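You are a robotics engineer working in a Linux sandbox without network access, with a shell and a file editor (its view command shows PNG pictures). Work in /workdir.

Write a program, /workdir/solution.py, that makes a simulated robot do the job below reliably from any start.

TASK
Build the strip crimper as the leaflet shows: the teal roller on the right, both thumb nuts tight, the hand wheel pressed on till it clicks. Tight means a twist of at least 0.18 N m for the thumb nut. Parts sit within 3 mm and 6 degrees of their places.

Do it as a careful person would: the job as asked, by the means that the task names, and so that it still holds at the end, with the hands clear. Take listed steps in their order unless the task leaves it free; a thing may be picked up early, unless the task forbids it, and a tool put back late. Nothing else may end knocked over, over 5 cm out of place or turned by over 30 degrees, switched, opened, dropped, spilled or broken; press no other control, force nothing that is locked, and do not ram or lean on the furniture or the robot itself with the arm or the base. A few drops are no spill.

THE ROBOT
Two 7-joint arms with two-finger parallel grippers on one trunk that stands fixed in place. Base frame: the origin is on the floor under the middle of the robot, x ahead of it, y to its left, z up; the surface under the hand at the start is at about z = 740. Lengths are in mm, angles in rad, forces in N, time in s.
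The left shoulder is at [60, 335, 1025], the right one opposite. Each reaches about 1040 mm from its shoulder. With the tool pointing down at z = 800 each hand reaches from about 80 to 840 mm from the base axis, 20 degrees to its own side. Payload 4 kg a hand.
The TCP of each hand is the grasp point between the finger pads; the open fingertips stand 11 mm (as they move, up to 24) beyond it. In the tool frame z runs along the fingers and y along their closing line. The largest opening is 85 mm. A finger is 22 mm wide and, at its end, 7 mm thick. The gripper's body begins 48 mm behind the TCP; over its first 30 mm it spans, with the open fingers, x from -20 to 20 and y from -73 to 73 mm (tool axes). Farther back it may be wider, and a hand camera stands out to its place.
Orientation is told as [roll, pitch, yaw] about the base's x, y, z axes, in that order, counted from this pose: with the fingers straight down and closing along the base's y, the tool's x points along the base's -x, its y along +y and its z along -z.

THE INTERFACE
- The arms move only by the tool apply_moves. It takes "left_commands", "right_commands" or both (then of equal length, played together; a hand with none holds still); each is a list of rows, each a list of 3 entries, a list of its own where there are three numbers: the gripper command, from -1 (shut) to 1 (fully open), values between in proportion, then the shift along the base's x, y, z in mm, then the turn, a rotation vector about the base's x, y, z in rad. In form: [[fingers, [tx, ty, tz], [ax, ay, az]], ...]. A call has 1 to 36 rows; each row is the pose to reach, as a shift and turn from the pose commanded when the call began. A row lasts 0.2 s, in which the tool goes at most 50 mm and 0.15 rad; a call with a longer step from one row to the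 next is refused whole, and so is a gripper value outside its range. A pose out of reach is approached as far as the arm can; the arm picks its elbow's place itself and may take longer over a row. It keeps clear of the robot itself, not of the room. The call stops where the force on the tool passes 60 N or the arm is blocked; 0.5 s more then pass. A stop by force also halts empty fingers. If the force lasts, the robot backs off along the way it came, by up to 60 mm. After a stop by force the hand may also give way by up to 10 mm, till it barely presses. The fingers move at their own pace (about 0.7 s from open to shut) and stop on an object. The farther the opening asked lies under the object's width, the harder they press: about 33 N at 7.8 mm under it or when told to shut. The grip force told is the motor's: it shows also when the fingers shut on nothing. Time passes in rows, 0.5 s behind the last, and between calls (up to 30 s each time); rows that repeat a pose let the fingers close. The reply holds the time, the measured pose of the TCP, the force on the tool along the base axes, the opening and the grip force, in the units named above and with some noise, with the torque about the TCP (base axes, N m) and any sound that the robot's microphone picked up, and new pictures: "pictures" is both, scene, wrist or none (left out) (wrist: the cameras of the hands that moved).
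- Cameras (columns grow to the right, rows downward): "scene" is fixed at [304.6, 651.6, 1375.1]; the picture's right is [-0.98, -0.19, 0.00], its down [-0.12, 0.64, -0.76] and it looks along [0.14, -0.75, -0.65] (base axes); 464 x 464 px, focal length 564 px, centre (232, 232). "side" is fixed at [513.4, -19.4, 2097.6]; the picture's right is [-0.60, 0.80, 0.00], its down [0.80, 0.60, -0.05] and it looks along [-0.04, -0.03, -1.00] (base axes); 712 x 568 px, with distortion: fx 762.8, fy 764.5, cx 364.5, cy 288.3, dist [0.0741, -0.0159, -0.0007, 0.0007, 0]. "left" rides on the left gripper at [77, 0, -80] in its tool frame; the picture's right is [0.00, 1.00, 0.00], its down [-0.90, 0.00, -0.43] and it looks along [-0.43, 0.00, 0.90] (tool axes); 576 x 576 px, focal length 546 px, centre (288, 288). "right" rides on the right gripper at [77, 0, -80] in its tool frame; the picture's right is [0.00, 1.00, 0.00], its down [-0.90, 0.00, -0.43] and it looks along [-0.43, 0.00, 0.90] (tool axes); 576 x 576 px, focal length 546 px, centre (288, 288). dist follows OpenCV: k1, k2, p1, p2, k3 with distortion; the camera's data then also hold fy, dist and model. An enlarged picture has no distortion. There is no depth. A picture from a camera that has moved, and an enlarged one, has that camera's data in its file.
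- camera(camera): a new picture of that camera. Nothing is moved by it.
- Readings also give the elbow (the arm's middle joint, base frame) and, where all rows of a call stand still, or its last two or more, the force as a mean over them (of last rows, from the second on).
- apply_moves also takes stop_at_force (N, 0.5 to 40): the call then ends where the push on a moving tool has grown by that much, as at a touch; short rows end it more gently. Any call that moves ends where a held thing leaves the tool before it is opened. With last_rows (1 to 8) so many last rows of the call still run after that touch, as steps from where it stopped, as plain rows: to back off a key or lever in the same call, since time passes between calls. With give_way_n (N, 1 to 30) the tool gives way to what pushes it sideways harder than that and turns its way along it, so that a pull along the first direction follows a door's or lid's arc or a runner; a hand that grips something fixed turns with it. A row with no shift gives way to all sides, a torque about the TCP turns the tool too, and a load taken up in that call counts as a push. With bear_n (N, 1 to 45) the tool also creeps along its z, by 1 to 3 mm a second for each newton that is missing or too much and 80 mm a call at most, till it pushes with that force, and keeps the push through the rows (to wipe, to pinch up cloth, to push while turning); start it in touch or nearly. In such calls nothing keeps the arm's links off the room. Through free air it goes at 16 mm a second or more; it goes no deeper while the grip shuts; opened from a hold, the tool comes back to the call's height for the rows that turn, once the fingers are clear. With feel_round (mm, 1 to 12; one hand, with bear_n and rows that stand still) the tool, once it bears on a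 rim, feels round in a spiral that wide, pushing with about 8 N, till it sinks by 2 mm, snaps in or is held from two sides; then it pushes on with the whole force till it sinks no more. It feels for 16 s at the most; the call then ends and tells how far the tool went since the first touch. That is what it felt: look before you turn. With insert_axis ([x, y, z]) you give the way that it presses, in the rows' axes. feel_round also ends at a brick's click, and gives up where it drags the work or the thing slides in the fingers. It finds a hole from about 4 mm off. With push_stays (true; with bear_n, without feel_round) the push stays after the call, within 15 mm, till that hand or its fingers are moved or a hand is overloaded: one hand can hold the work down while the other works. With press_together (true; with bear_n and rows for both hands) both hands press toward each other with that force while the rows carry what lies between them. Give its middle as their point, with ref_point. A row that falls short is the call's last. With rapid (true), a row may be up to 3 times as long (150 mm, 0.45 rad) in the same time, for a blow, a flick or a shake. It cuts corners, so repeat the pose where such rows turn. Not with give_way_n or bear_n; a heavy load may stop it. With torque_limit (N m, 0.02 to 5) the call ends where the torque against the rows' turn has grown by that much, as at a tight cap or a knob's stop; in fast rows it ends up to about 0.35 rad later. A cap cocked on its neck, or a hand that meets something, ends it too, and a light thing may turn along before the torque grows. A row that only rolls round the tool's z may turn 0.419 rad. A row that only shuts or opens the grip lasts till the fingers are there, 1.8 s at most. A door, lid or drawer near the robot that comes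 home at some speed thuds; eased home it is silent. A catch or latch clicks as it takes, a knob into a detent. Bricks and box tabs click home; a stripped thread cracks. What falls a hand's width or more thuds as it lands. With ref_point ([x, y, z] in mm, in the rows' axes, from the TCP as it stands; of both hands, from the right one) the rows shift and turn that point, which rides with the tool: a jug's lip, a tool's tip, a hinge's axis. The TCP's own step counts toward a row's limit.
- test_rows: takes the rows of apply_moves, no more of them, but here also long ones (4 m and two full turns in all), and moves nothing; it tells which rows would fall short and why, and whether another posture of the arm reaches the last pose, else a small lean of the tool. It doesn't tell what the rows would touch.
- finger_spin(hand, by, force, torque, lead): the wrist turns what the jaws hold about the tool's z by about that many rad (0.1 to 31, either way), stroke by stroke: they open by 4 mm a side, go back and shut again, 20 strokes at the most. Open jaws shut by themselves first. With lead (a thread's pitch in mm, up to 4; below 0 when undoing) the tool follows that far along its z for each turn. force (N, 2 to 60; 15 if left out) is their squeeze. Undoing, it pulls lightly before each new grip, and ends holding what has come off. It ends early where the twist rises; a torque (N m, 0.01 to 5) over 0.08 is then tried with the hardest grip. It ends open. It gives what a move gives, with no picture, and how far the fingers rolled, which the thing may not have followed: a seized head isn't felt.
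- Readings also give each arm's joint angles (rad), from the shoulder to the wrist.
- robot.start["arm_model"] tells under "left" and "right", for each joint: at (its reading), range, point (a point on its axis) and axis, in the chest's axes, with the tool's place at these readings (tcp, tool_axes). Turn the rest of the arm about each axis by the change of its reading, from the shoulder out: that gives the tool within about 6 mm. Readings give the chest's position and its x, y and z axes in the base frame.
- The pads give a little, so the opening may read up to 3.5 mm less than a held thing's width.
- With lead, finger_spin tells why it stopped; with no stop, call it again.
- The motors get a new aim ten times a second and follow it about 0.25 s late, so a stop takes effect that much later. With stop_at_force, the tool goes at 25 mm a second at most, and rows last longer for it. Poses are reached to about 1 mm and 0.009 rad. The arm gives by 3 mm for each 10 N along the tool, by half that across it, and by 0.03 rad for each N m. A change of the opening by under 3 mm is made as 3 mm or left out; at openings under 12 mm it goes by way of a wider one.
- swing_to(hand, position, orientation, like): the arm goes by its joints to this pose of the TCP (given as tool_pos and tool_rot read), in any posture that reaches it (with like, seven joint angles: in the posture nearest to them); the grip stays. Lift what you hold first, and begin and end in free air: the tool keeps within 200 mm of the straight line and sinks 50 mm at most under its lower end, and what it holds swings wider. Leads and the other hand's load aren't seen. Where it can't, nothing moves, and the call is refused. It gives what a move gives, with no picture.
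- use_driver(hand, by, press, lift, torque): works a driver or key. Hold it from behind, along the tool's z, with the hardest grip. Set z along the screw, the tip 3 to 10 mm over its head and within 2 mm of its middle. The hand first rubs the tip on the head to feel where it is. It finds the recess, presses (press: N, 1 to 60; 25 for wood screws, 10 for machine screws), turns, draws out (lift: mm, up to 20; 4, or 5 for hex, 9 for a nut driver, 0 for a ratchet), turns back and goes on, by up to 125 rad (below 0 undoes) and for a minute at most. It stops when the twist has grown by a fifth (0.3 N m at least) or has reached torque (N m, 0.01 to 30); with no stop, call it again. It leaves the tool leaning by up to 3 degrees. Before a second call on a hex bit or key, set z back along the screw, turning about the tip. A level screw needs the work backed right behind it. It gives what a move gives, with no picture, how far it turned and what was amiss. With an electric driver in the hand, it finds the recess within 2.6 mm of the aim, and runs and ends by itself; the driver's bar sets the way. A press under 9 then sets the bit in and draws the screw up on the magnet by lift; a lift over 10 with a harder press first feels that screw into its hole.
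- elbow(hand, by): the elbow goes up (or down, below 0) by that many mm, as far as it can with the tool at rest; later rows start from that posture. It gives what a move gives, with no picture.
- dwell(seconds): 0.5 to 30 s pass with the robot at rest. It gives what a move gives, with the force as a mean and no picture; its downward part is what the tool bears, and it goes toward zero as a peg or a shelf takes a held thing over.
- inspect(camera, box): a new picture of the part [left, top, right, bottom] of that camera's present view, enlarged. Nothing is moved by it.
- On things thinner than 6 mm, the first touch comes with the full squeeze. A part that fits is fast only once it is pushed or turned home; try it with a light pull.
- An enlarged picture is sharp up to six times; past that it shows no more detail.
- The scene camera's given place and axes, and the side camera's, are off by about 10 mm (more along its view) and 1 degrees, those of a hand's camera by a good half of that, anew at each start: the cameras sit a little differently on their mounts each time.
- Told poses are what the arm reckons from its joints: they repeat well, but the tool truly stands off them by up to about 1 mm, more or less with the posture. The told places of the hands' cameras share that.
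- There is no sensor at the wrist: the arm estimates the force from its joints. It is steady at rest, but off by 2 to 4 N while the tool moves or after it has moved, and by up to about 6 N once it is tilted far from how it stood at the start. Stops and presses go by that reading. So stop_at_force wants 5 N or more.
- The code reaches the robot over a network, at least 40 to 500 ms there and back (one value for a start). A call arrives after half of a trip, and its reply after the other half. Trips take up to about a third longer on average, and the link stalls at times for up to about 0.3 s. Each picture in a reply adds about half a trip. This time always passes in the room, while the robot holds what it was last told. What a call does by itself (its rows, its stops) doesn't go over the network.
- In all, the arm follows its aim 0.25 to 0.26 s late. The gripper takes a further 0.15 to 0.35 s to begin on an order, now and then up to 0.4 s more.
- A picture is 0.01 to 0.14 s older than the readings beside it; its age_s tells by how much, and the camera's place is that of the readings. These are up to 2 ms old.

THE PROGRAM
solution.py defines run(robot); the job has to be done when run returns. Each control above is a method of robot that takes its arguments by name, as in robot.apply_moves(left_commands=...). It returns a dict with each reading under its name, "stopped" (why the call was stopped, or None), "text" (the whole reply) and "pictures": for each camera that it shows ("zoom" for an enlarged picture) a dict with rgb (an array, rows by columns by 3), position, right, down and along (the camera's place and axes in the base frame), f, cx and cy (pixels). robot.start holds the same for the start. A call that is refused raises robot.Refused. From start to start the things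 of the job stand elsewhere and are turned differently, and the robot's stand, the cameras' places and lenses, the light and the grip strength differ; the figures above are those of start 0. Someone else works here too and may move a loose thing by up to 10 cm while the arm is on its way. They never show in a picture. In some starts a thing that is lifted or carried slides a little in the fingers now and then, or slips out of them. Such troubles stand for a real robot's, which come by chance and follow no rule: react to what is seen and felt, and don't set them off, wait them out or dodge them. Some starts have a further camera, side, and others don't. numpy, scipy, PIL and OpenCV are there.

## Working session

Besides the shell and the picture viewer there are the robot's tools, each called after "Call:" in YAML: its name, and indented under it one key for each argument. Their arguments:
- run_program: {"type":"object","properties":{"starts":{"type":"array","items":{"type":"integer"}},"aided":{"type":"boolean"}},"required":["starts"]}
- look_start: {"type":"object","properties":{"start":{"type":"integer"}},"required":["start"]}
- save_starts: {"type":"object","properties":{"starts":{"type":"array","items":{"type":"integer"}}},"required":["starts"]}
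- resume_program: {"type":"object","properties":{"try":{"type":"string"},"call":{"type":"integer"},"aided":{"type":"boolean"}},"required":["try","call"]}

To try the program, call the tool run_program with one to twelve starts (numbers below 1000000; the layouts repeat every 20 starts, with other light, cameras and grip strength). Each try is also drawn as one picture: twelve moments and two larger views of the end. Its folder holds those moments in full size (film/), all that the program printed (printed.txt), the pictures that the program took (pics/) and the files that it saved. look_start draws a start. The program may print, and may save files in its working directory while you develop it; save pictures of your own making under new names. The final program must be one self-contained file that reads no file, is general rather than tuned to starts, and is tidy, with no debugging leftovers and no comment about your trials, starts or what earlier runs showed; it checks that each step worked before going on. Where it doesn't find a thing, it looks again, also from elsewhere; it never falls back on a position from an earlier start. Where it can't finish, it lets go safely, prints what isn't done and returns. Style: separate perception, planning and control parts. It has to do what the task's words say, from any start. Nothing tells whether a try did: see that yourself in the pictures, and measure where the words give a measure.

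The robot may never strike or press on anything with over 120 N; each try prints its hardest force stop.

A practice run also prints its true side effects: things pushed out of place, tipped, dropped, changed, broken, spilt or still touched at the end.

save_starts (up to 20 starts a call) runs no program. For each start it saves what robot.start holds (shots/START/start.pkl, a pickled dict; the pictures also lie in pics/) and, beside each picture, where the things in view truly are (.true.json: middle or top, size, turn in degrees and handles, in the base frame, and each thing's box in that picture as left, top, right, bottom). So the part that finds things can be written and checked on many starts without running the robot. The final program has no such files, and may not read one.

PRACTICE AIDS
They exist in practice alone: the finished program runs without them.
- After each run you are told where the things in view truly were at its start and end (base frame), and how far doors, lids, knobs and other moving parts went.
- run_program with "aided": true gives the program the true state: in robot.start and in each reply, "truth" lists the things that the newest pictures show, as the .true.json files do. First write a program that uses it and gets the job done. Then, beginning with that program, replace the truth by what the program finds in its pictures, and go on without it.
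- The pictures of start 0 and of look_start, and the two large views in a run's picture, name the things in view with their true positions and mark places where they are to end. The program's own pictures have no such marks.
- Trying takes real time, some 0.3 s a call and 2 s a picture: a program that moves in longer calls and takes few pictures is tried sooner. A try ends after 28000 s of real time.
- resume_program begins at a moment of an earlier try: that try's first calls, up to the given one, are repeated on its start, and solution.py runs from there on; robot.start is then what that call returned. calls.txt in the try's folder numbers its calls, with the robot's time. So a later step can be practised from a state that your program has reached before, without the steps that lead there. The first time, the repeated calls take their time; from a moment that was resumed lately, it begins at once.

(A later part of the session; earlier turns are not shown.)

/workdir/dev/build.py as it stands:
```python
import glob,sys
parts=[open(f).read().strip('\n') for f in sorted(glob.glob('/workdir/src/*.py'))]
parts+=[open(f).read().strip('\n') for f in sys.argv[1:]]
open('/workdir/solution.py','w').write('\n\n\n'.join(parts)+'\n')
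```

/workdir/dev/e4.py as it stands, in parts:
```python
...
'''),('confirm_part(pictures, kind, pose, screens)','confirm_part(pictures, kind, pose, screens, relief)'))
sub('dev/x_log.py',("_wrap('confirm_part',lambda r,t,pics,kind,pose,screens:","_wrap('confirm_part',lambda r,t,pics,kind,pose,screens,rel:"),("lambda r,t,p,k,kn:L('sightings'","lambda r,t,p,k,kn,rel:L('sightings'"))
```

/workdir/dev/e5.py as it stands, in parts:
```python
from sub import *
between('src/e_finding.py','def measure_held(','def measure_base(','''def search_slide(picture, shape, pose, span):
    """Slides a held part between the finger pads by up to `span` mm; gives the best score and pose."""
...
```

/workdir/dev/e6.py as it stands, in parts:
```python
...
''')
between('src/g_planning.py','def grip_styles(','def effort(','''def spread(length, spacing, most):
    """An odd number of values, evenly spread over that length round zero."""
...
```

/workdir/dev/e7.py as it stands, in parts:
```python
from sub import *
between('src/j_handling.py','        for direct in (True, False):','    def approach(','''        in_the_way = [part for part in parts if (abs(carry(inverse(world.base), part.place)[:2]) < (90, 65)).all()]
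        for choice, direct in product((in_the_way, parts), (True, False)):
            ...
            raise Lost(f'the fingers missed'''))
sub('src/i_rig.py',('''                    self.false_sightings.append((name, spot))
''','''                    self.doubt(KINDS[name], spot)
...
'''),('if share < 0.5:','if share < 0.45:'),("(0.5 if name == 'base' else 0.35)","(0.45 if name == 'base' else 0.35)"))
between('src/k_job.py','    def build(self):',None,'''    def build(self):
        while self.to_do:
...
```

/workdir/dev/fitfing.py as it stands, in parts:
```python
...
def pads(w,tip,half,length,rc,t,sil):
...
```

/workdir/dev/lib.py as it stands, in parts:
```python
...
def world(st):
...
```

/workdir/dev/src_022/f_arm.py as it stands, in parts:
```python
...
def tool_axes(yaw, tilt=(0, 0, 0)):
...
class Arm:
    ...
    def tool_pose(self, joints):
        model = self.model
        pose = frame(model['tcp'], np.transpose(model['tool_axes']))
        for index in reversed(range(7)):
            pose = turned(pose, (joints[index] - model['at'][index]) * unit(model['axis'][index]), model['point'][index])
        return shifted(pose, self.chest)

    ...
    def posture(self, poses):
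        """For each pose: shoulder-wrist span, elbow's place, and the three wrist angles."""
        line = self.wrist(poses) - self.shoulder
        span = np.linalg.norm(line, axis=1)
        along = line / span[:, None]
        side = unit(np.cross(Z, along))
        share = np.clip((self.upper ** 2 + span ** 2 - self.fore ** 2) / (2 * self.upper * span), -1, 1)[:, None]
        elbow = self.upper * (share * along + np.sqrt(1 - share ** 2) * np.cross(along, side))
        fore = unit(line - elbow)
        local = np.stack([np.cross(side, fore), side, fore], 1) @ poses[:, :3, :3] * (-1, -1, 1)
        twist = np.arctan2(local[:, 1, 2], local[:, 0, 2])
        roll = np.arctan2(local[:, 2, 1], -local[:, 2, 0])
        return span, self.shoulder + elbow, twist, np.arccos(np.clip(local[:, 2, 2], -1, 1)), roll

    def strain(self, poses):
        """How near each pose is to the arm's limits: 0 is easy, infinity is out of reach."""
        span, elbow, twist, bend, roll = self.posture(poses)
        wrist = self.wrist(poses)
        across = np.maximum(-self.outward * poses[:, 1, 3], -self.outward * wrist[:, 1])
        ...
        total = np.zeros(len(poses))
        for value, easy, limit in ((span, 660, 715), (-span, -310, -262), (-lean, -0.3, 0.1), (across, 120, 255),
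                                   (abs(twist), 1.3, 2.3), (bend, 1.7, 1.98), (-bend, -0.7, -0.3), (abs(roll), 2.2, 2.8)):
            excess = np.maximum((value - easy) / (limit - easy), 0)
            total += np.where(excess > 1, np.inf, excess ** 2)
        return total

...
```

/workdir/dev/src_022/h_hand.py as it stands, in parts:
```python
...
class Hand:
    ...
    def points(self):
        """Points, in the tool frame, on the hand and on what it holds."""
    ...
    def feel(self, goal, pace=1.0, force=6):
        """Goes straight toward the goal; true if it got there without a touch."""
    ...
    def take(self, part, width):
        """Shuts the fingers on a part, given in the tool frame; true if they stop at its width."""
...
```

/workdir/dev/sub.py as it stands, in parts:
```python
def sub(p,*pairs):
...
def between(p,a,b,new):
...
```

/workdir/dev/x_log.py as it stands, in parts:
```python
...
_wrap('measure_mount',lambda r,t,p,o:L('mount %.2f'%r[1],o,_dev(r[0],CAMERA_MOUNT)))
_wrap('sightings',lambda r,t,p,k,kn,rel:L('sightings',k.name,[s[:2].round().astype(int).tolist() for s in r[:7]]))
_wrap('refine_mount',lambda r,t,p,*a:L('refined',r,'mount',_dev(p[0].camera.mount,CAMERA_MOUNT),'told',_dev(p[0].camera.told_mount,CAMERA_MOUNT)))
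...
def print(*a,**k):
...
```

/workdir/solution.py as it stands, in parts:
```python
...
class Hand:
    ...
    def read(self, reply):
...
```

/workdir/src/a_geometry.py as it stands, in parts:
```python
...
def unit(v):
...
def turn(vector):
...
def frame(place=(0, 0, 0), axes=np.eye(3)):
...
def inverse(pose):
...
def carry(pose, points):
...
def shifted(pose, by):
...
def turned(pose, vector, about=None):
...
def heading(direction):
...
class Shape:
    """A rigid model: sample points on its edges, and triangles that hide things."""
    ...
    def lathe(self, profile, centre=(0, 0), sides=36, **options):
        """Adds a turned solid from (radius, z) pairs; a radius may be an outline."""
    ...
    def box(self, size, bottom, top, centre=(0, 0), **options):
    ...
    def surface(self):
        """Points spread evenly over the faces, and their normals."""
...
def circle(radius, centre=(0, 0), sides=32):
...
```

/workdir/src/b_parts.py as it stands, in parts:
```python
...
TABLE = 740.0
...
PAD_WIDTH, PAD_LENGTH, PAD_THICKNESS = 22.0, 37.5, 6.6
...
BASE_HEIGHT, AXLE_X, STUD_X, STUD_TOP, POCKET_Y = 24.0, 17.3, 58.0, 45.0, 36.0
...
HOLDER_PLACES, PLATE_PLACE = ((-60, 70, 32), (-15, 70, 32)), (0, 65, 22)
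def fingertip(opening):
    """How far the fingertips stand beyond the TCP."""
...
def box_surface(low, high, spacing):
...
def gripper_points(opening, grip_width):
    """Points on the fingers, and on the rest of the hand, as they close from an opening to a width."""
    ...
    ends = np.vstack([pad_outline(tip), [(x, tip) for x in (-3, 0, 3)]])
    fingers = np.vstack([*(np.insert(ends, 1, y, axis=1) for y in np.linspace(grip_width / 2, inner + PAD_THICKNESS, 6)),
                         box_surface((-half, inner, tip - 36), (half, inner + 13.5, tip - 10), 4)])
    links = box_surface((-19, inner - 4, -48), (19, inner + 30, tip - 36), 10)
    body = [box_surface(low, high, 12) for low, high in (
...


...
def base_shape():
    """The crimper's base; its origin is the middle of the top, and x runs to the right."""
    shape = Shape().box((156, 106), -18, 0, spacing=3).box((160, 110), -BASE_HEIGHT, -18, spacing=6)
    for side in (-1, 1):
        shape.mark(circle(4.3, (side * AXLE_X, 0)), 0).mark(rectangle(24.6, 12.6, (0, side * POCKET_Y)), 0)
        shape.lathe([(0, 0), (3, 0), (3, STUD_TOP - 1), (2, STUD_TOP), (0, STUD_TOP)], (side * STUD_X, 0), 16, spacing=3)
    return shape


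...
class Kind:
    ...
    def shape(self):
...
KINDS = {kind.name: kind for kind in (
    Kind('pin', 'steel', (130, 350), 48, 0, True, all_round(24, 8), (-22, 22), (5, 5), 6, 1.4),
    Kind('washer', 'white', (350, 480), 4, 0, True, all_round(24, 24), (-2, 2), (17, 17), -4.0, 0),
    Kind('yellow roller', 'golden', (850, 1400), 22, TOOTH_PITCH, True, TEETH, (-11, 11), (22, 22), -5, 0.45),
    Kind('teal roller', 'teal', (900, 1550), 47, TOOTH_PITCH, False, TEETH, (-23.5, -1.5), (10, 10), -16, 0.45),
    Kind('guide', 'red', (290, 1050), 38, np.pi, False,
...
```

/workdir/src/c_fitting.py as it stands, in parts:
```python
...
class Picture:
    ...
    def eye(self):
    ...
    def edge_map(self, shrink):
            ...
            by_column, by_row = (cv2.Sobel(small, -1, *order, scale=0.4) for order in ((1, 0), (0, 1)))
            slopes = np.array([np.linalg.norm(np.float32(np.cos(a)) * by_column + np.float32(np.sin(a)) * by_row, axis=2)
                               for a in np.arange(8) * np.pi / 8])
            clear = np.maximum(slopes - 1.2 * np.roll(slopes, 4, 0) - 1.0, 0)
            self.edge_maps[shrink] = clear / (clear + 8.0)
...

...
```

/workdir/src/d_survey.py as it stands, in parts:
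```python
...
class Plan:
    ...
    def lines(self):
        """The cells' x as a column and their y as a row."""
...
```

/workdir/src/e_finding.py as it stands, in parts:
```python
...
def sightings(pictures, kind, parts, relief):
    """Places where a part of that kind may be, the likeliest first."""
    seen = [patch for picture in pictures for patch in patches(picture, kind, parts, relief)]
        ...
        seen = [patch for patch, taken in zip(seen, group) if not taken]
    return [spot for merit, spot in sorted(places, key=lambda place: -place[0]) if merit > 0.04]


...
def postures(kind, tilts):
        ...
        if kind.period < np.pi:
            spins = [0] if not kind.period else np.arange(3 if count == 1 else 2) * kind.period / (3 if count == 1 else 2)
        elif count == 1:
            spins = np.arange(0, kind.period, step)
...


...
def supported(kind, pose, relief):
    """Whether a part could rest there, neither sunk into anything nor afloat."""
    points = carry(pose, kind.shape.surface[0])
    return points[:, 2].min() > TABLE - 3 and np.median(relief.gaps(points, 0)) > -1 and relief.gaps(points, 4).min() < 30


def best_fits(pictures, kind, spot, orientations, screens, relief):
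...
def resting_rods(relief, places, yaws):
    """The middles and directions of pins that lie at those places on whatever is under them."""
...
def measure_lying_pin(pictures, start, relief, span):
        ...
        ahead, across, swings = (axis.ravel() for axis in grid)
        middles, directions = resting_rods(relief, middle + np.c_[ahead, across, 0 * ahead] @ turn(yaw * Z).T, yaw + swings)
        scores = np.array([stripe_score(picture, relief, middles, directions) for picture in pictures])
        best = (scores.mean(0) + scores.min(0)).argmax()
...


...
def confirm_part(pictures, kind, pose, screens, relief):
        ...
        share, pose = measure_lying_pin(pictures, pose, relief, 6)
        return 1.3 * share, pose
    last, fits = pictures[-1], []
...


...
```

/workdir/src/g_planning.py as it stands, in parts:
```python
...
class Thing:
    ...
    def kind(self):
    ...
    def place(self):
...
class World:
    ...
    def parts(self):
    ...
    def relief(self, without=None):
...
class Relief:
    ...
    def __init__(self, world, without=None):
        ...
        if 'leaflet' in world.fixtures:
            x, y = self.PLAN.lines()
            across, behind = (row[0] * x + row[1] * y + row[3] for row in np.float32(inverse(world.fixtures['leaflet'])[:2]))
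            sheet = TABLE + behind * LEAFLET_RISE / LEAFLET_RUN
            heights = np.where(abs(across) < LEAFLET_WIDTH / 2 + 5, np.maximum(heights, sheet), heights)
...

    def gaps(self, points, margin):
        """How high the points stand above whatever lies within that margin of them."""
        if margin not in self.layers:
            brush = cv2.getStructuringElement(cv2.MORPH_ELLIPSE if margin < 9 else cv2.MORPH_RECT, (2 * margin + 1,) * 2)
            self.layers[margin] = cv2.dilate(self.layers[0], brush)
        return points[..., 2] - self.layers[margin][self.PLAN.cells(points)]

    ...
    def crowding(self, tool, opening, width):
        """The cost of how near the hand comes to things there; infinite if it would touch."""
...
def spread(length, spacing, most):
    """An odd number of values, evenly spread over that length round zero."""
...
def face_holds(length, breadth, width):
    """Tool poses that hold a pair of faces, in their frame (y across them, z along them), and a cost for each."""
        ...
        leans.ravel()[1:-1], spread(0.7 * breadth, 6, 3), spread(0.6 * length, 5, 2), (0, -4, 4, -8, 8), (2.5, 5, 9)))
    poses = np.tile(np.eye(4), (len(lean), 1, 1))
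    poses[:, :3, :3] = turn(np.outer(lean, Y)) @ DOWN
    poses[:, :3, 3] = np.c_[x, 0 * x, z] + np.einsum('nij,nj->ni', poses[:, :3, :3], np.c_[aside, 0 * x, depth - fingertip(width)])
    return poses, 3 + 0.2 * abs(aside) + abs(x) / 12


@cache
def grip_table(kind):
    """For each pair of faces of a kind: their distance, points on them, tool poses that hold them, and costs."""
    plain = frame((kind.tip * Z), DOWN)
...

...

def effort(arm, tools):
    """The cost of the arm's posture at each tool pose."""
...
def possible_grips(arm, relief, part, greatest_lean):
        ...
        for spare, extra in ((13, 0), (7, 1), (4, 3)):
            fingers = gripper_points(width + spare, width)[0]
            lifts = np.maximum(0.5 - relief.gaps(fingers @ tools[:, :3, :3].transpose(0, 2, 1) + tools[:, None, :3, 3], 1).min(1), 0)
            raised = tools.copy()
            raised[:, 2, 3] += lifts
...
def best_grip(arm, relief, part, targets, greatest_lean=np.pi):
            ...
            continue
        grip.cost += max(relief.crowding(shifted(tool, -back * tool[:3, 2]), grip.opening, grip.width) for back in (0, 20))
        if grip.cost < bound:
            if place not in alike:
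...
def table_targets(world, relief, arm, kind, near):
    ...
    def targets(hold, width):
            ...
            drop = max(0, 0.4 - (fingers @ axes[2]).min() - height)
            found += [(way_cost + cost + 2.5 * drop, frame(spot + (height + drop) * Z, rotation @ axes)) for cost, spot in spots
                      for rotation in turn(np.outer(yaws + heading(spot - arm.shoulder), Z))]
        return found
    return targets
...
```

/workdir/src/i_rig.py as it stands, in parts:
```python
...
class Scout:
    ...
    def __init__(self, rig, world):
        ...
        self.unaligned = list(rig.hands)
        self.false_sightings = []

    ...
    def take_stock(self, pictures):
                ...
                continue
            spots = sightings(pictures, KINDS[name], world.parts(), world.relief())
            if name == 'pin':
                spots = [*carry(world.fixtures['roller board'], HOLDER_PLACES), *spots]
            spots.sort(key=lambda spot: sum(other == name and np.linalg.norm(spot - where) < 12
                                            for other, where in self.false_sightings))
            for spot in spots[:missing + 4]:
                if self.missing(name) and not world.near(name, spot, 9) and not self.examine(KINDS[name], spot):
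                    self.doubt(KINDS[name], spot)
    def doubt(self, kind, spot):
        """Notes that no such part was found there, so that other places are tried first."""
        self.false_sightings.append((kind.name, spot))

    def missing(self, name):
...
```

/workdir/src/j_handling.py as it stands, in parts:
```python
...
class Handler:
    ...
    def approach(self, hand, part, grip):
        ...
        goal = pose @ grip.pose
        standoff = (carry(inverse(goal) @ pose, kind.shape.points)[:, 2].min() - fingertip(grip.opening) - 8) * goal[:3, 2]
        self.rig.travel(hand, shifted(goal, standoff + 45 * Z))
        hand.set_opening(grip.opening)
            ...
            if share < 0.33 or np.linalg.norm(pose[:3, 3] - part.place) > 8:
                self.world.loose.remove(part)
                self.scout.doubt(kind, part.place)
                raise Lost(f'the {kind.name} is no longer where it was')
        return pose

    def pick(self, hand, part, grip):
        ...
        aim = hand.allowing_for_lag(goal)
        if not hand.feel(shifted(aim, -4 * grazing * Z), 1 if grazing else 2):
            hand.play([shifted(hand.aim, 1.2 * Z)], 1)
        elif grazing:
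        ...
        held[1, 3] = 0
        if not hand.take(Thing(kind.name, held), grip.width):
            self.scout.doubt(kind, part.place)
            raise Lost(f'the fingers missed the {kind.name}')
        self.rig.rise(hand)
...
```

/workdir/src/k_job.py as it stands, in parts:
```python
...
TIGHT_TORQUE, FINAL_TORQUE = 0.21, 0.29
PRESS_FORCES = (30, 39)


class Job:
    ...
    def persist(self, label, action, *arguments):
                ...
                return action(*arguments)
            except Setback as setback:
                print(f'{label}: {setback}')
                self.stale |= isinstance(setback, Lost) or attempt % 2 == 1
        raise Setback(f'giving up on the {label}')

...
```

View /workdir/dev/m.png

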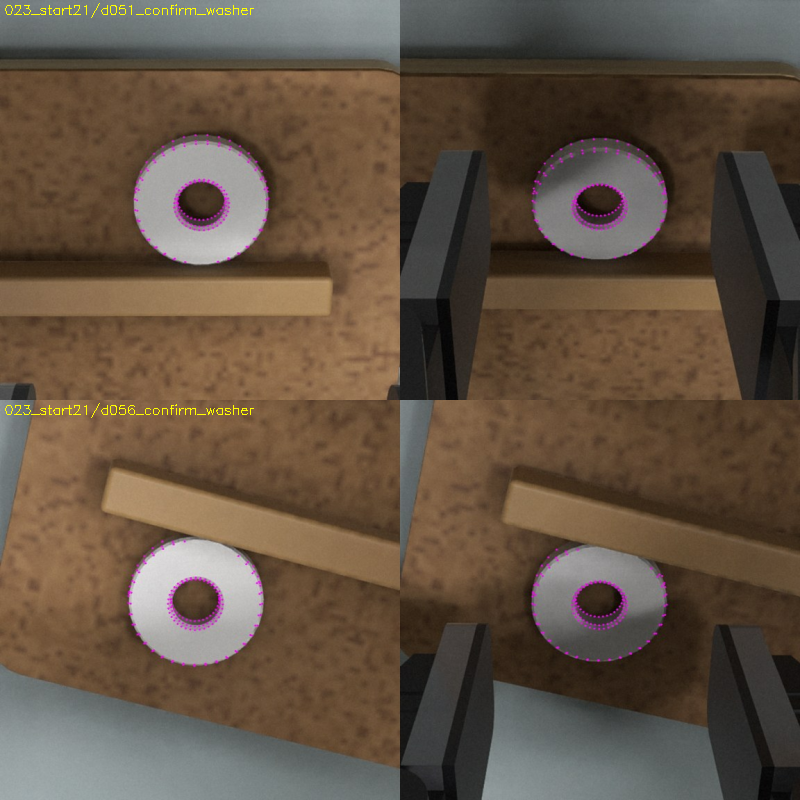

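```bash
cd /workdir; cp -r src dev/src_023; cat > dev/ed.py <<'E'
from sub import *
sub('src/e_finding.py',
 ('''    """Places where a part of that kind may be, the likeliest first."""''','''    """Places where a part of that kind may be, each with a merit between 0 and 1."""'''),
 ("    return [spot for merit, spot in sorted(places, key=lambda place: -place[0]) if merit > 0.04]","    return [(merit, spot) for merit, spot in places if merit > 0.04]"),
 ("""    points = carry(pose, kind.shape.surface[0])
    return points[:, 2].min() > TABLE - 3 and np.median(relief.gaps(points, 0)) > -1 and relief.gaps(points, 4).min() < 30
""","""    points = carry(pose, kind.shape.surface[0])
    sunk = points[:, 2].min() < TABLE - 3 or np.percentile(relief.gaps(points, 0), 35) < -2.5
    return not sunk and relief.gaps(points, 4).min() < 30
"""),
 ("        return 1.3 * share, pose","        return 1.9 * share, pose"),
)
sub('src/g_planning.py',("3 + 0.2 * abs(aside) + abs(x) / 12","3 + 0.07 * aside ** 2 + abs(x) / 12"))
sub('src/i_rig.py',
 ("""            spots = sightings(pictures, KINDS[name], world.parts(), world.relief())
            if name == 'pin':
                spots = [*carry(world.fixtures['roller board'], HOLDER_PLACES), *spots]
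            spots.sort(key=lambda spot: sum(other == name and np.linalg.norm(spot - where) < 12
                                            for other, where in self.false_sightings))
            for spot in spots[:missing + 4]:
""","""            places = sightings(pictures, KINDS[name], world.parts(), world.relief())
            if name == 'pin':
                places += [(1.0, spot) for spot in carry(world.fixtures['roller board'], HOLDER_PLACES)]
            places.sort(key=lambda place: -place[0] * self.trust(name, place[1]))
            for _, spot in places[:missing + 4]:
"""),
 ('''        """Notes that no such part was found there, so that other places are tried first."""
        self.false_sightings.append((kind.name, spot))
''','''        """Notes that no such part is there, so that other places are tried sooner."""
        self.empty_spots.append((kind.name, spot))

    def trust(self, name, spot):
        return 0.45 ** sum(other == name and np.linalg.norm(spot - where) < 12 for other, where in self.empty_spots)
'''),
 ("self.false_sightings = []","self.empty_spots = []"))
sub('src/j_handling.py',
 ("""                self.world.loose.remove(part)
                self.scout.doubt(kind, part.place)
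""","""                self.world.loose.remove(part)
"""),
 ("""        if not hand.feel(shifted(aim, -4 * grazing * Z), 1 if grazing else 2):
""","""        if not hand.feel(shifted(aim, 2.5 * grazing * Z), 2) or grazing and not hand.feel(shifted(aim, -4 * Z)):
"""),
 ("""        if not hand.take(Thing(kind.name, held), grip.width):
            self.scout.doubt(kind, part.place)
""","""        self.scout.doubt(kind, part.place)
        if not hand.take(Thing(kind.name, held), grip.width):
"""))
sub('dev/x_log.py',("[s[:2].round().astype(int).tolist() for s in r[:7]]","[(round(float(m),2),*s[:2].round().astype(int).tolist()) for m,s in sorted(r,key=lambda e:-e[0])[:6]]"))
E
cd dev; python ed.py; cat t33.py; grep -n "sightings" t*.py | head
```

```text
from lib import *
import time
from multiprocessing import Pool
def one(f):
    d=dbg(f); k=KINDS[d['kind']]; w=world(d['world']); t=d['truth']; c=np.array(t['centre'],float)
    w.loose=[p for p in w.loose if np.linalg.norm(p.place-c)>4]
    t0=time.process_time(); share,pose=measure_part(d['pics'],k,d['start'],w.screens(d['start'],15),w.relief()); dt=time.process_time()-t0
    tilt=np.degrees(angle_between(pose[:3,2],Z)); tt=t.get('tilt') or 0
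    if k.reversible: tilt,tt=min(tilt,180-tilt),min(tt,180-tt)
    e=pose[:3,3]-c; e-=(0,0,0)
    ok=np.linalg.norm(e)<4 and abs(tilt-tt)<8
    return f,k.name,share,e,tilt,tt,ok,dt,pose,c
if __name__=='__main__':
    F=sorted(glob.glob('/workdir/runs/022_*/d*_data_%s*.pkl'%(sys.argv[1] if len(sys.argv)>1 else '')))
    with Pool(2) as p: R=p.map(one,F)
    pickle.dump(R,open('r33.pkl','wb')); ims=[]
    for f,n,s,e,a,b,ok,dt,pose,c in R:
        if not ok or s<0.5: print(f[18:30],n,'%.2f'%s,e.round(1),'tilt %.0f/%.0f'%(a,b),'z %.0f'%c[2],'OK' if ok else 'BAD','%.0fs'%dt)
        if not ok or s<SURE:
            d=dbg(f); im=np.hstack([cv2.resize(draw(p,[(KINDS[n].shape,pose)]),(250,250),interpolation=cv2.INTER_AREA) for p in d['pics']]); cv2.putText(im,f[18:30],(3,14),0,.5,(0,255,255)); ims.append(im)
    print(len(R),'good',sum(r[6] and r[2]>SURE for r in R),'time %.1f'%np.mean([r[7] for r in R]))
    if ims:
        ims=ims[:18]; ims+=[0*ims[0]]*(-len(ims)%3); cv2.imwrite('m.png',np.vstack([np.hstack(ims[i:i+3]) for i in range(0,len(ims),3)]))
t21.py:13:print(sightings(P,KINDS['washer'],[p.triangles for p in w.parts()])); rss('end')
t3.py:16:        S=sightings(P,k)
t37.py:21:if len(sys.argv)>1: SIGHT=lambda p,k,w:[s for s in sightings(p,k,[q.triangles for q in w.parts()]) if w.relief().gaps(s,0)>-120]
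t37.py:22:else: SIGHT=lambda p,k,w:sightings(p,k,w.parts(),w.relief())
```

```bash
cd /workdir/dev; sed -i 's/else: SIGHT=.*/else: SIGHT=lambda p,k,w:[s for m,s in sorted(sightings(p,k,w.parts(),w.relief()),key=lambda e:-e[0])]/' t37.py; (time python t33.py) 2>&1 | tail -12; cat t43.py
```

```text
start27/d022 pin 0.46 [1.7 1.5 0. ] tilt 90/90 z 744 OK 1s
81 good 81 time 0.8

real	0m36.256s
user	1m7.061s
sys	0m2.166s
from lib import *
import time
from multiprocessing import Pool
R=pickle.load(open('r33.pkl','rb'))
ARMS=state(sorted(glob.glob('/workdir/runs/016_start33/state_*.pkl'))[0])[2]
def chain(w,part,log):
    seat=[s for s in STEPS if s.kind is part.kind][-1]
    for n in range(5):
        relief=w.relief(part)
        lifted_seat=lambda h,wd:[(0,frame((450,0,900),turn(a*Z))) for a in np.arange(12)*np.pi/6]
        for direct in (True,False):
            plans=[]
            for arm in ARMS:
                T=lifted_seat if direct else table_targets(w,relief,arm,part.kind,part.place)
                g=best_grip(arm,relief,part,T,part.kind.lean if direct else np.pi)
                if g: plans.append((g.cost,arm,g,T))
            if plans: break
        else: log.append('NOGRIP'); return False
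        c,arm,g,T=min(plans,key=lambda p:p[0])
        log.append('%s%.0f(t%.0f)'%('D' if direct else 'i',c,np.degrees(angle_between((part.pose@g.pose)[:3,2],-Z))))
        if direct: return True
        part.pose=settled(part.kind,best_target(arm,relief,upended(part.kind,g.pose),g.width,T)[1]); log.append('->%.0f'%np.degrees(angle_between(part.pose[:3,2],Z)))
    return False
def one(r):
    f,n,s,e,a,b,ok,dt,pose,c=r; d=pickle.load(open(f,'rb')); w=world(d['world'])
    w.loose=[p for p in w.loose if np.linalg.norm(p.place-c)>4]; part=Thing(n,settled(KINDS[n],pose)); w.loose.append(part); log=[]
    t0=time.process_time(); ok=chain(w,part,log)
    return f,n,d['truth'].get('tilt'),c,ok,log,time.process_time()-t0,pose
if __name__=='__main__':
    with Pool(2) as p: Q=p.map(one,[r for r in R if len(sys.argv)<2 or r[1] in sys.argv],1)
    ims=[]
    for f,n,t,c,ok,log,dt,pose in Q:
        if not ok or len(log)>1 or dt>5: print(f[18:30],n,t,c[2],' '.join(log),'%.0fs'%dt)
        if not ok:
            d=dbg(f); im=np.hstack([cv2.resize(draw(p,[(KINDS[n].shape,pose)]),(250,250),interpolation=cv2.INTER_AREA) for p in d['pics']]); cv2.putText(im,f[18:30],(3,14),0,.5,(0,255,255)); ims.append(im)
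    print(len(Q),sum(q[4] for q in Q))
    if ims:
        ims=ims[:18]; ims+=[0*ims[0]]*(-len(ims)%3); cv2.imwrite('m.png',np.vstack([np.hstack(ims[i:i+3]) for i in range(0,len(ims),3)]))
```

```bash
cd /workdir; awk 'length>120 {print FILENAME":"FNR": "length}' src/*.py; (cd dev; time python t43.py | tail -3)
```

```text
src/b_parts.py:63: 121
src/b_parts.py:105: 121
src/c_fitting.py:101: 121
src/e_finding.py:70: 122
src/e_finding.py:174: 124
src/f_arm.py:31: 121
src/f_arm.py:59: 122
src/f_arm.py:68: 121
src/g_planning.py:84: 125
src/g_planning.py:93: 121
src/g_planning.py:142: 131
src/g_planning.py:156: 135
src/g_planning.py:161: 143
src/g_planning.py:170: 125
src/g_planning.py:172: 122
src/g_planning.py:218: 133
src/g_planning.py:239: 123
src/g_planning.py:298: 128
src/j_handling.py:39: 123
start31/d069 nut 180 746.0 i30(t34) ->90 i12(t45) ->0 D1(t0) 3s
start31/d074 nut 90 752.0 i22(t45) ->0 D1(t0) 1s
81 80
real	1m28.598s
user	2m39.653s
sys	0m14.295s
```

```bash
cd /workdir/dev; cat > ed.py <<'E'
from sub import *
sub('src/b_parts.py',
("""    fingers = np.vstack([*(np.insert(ends, 1, y, axis=1) for y in np.linspace(grip_width / 2, inner + PAD_THICKNESS, 6)),
                         box_surface((-half, inner, tip - 36), (half, inner + 13.5, tip - 10), 4)])
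""","""    swept = [np.insert(ends, 1, y, axis=1) for y in np.linspace(grip_width / 2, inner + PAD_THICKNESS, 6)]
    fingers = np.vstack([*swept, box_surface((-half, inner, tip - 36), (half, inner + 13.5, tip - 10), 4)])
"""),
("""        shape.lathe([(0, 0), (3, 0), (3, STUD_TOP - 1), (2, STUD_TOP), (0, STUD_TOP)], (side * STUD_X, 0), 16, spacing=3)
""","""        shape.lathe(stud, (side * STUD_X, 0), 16, spacing=3)
"""),
("""    shape = Shape().box((156, 106), -18, 0, spacing=3).box((160, 110), -BASE_HEIGHT, -18, spacing=6)
""","""    shape = Shape().box((156, 106), -18, 0, spacing=3).box((160, 110), -BASE_HEIGHT, -18, spacing=6)
    stud = [(0, 0), (3, 0), (3, STUD_TOP - 1), (2, STUD_TOP), (0, STUD_TOP)]
"""))
sub('src/c_fitting.py',
("""            slopes = np.array([np.linalg.norm(np.float32(np.cos(a)) * by_column + np.float32(np.sin(a)) * by_row, axis=2)
                               for a in np.arange(8) * np.pi / 8])
""","""            slopes = np.array([np.linalg.norm(right * by_column + down * by_row, axis=2)
                               for right, down in np.float32(circle(1, sides=16)[:8])])
"""))
sub('src/e_finding.py',
("""            spins = [0] if not kind.period else np.arange(3 if count == 1 else 2) * kind.period / (3 if count == 1 else 2)
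""","""            spins = np.linspace(0, kind.period, 3 if count == 1 else 2, endpoint=False) if kind.period else [0]
"""),
("""        middles, directions = resting_rods(relief, middle + np.c_[ahead, across, 0 * ahead] @ turn(yaw * Z).T, yaw + swings)
""","""        places = middle + np.c_[ahead, across, 0 * ahead] @ turn(yaw * Z).T
        middles, directions = resting_rods(relief, places, yaw + swings)
"""))
sub('src/f_arm.py',
("""        for index in reversed(range(7)):
            pose = turned(pose, (joints[index] - model['at'][index]) * unit(model['axis'][index]), model['point'][index])
""","""        for angle, at, axis, point in reversed(list(zip(joints, model['at'], model['axis'], model['point']))):
            pose = turned(pose, (angle - at) * unit(axis), point)
"""),
("""        for value, easy, limit in ((span, 660, 715), (-span, -310, -262), (-lean, -0.3, 0.1), (across, 120, 255),
                                   (abs(twist), 1.3, 2.3), (bend, 1.7, 1.98), (-bend, -0.7, -0.3), (abs(roll), 2.2, 2.8)):
""","""        limits = ((span, 660, 715), (-span, -310, -262), (-lean, -0.3, 0.1), (across, 120, 255),
                  (abs(twist), 1.3, 2.3), (bend, 1.7, 1.98), (-bend, -0.7, -0.3), (abs(roll), 2.2, 2.8))
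        for value, easy, limit in limits:
"""),
("""        side = unit(np.cross(Z, along))
        return self.outward * np.arctan2((elbow - self.shoulder) @ side, (elbow - self.shoulder) @ np.cross(along, side))
""","""        side, upper = unit(np.cross(Z, along)), elbow - self.shoulder
        return self.outward * np.arctan2(upper @ side, upper @ np.cross(along, side))
"""))
sub('src/g_planning.py',
("""            x, y = self.PLAN.lines()
            across, behind = (row[0] * x + row[1] * y + row[3] for row in np.float32(inverse(world.fixtures['leaflet'])[:2]))
""","""            (x, y), to_leaflet = self.PLAN.lines(), np.float32(inverse(world.fixtures['leaflet']))
            across, behind = (row[0] * x + row[1] * y + row[3] for row in to_leaflet[:2])
"""),
("""            brush = cv2.getStructuringElement(cv2.MORPH_ELLIPSE if margin < 9 else cv2.MORPH_RECT, (2 * margin + 1,) * 2)
            self.layers[margin] = cv2.dilate(self.layers[0], brush)
""","""            form = cv2.MORPH_ELLIPSE if margin < 9 else cv2.MORPH_RECT
            self.layers[margin] = cv2.dilate(self.layers[0], cv2.getStructuringElement(form, (2 * margin + 1,) * 2))
"""),
("""    poses[:, :3, 3] = np.c_[x, 0 * x, z] + np.einsum('nij,nj->ni', poses[:, :3, :3], np.c_[aside, 0 * x, depth - fingertip(width)])
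""","""    poses[:, :3, 3] = np.c_[x, 0 * x, z] + np.einsum('nij,nj->ni', poses[:, :3, :3], offsets)
"""),
("""    poses = np.tile(np.eye(4), (len(lean), 1, 1))
""","""    poses, offsets = np.tile(np.eye(4), (len(lean), 1, 1)), np.c_[aside, 0 * x, depth - fingertip(width)]
"""),
("""            fingers = gripper_points(width + spare, width)[0]
            lifts = np.maximum(0.5 - relief.gaps(fingers @ tools[:, :3, :3].transpose(0, 2, 1) + tools[:, None, :3, 3], 1).min(1), 0)
""","""            fingers = gripper_points(width + spare, width)[0] @ tools[:, :3, :3].transpose(0, 2, 1)
            lifts = np.maximum(0.5 - relief.gaps(fingers + tools[:, None, :3, 3], 1).min(1), 0)
"""),
("""        grip.cost += max(relief.crowding(shifted(tool, -back * tool[:3, 2]), grip.opening, grip.width) for back in (0, 20))
""","""        grip.cost += max(relief.crowding(tool @ frame(-back * Z), grip.opening, grip.width) for back in (0, 20))
"""),
("""            found += [(way_cost + cost + 2.5 * drop, frame(spot + (height + drop) * Z, rotation @ axes)) for cost, spot in spots
                      for rotation in turn(np.outer(yaws + heading(spot - arm.shoulder), Z))]
""","""            found += [(way_cost + cost + 2.5 * drop, frame(spot + (height + drop) * Z, rotation @ axes))
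                      for cost, spot in spots for rotation in turn(np.outer(yaws + heading(spot - arm.shoulder), Z))]
"""))
between('src/g_planning.py',"@cache\ndef grip_table","def effort(",'''def face_points(face, breadth, length):
    return carry(face, np.stack(np.meshgrid(spread(breadth, 1.5, 30), 0, spread(length, 0.8, 10)), -1).reshape(-1, 3))


@cache
def grip_table(kind):
    """For each pair of faces of a kind: their distance, points on them, tool poses that hold them, and costs."""
    rows, length = [], np.ptp(kind.band)
    for yaw, width, breadth, cost in kind.sides:
        face = frame(np.mean(kind.band) * Z, turn(yaw * Z))
        poses, costs = face_holds(length, breadth, width)
        plain = [frame((kind.tip + fingertip(width)) * Z, tool_axes(yaw))]
        plain += [frame(axes=turn(np.pi * X)) @ plain[0]] * kind.reversible
        rows.append((width, face_points(face, breadth, length), np.vstack([plain, face @ poses]),
                     cost + np.r_[np.zeros(len(plain)), costs]))
    for side in (-1, 1):
        face = frame(axes=turn(side * np.pi / 2 * X))
        poses, costs = face_holds(*kind.ends[::-1], kind.height)
        rows.append((kind.height, face_points(face, *kind.ends), face @ poses, costs + 3))
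    return rows


def looseness(tools, width, contact):
    """For each tool pose, the cost of how little of a face's points lies between the pads."""
    def extremes(values):
        return np.where(held, values, 99).min(1), np.where(held, values, -99).max(1)

    offsets = contact - tools[:, None, :3, 3]
    across, along = (np.einsum('nkj,nj->nk', offsets, tools[:, :3, axis]) for axis in (0, 2))
    depth = fingertip(width) - along
    held = (depth > 0.4) & (abs(across) < 10.5) & (abs(across) - depth < 7.6)
    (left, right), (shallow, deep) = extremes(across), extremes(depth)
    share = np.hypot(right - left, deep - shallow) / min(np.linalg.norm(np.ptp(contact, axis=0)), 14)
    costs = 4 * np.maximum(1 - share, 0) + 1.2 * np.maximum(4.5 - deep, 0)
    return np.where((deep > 2.2) & (share > 0.45), costs, np.inf)


''')
sub('src/j_handling.py',
("""        standoff = (carry(inverse(goal) @ pose, kind.shape.points)[:, 2].min() - fingertip(grip.opening) - 8) * goal[:3, 2]
""","""        nearest = carry(inverse(grip.pose), kind.shape.points)[:, 2].min()
        standoff = (nearest - fingertip(grip.opening) - 8) * goal[:3, 2]
"""))
sub('src/k_job.py',
("""            except Setback as setback:
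                print(f'{label}: {setback}')
                self.stale |= isinstance(setback, Lost) or attempt % 2 == 1
""","""            except (Setback, *FAILED_FITS) as setback:
                print(f'{label}: {setback}')
                self.stale |= isinstance(setback, Lost) or attempt % 2 == 1
"""),
("PRESS_FORCES = (30, 39)\n","PRESS_FORCES = (30, 39)\nFAILED_FITS = (ValueError, IndexError, cv2.error)  # raised where a picture shows nothing to fit\n"))
E
python ed.py; cd ..; awk 'length>120 {print FILENAME":"FNR": "length}' src/*.py; (cd dev; python t43.py | tail -2;  python t33.py | tail -2)
```

```text
start31/d074 nut 90 752.0 i22(t45) ->0 D1(t0) 1s
81 80
start27/d022 pin 0.46 [1.7 1.5 0. ] tilt 90/90 z 744 OK 2s
81 good 81 time 1.2
```

```bash
cd /workdir; python dev/build.py dev/x_log.py dev/x_drop.py; python -c "import ast;ast.parse(open('solution.py').read())"; df -h /workdir | tail -1; du -sh runs
```

```text
/dev/vda        252G   11G   71G  14% /
9.1G	runs
```

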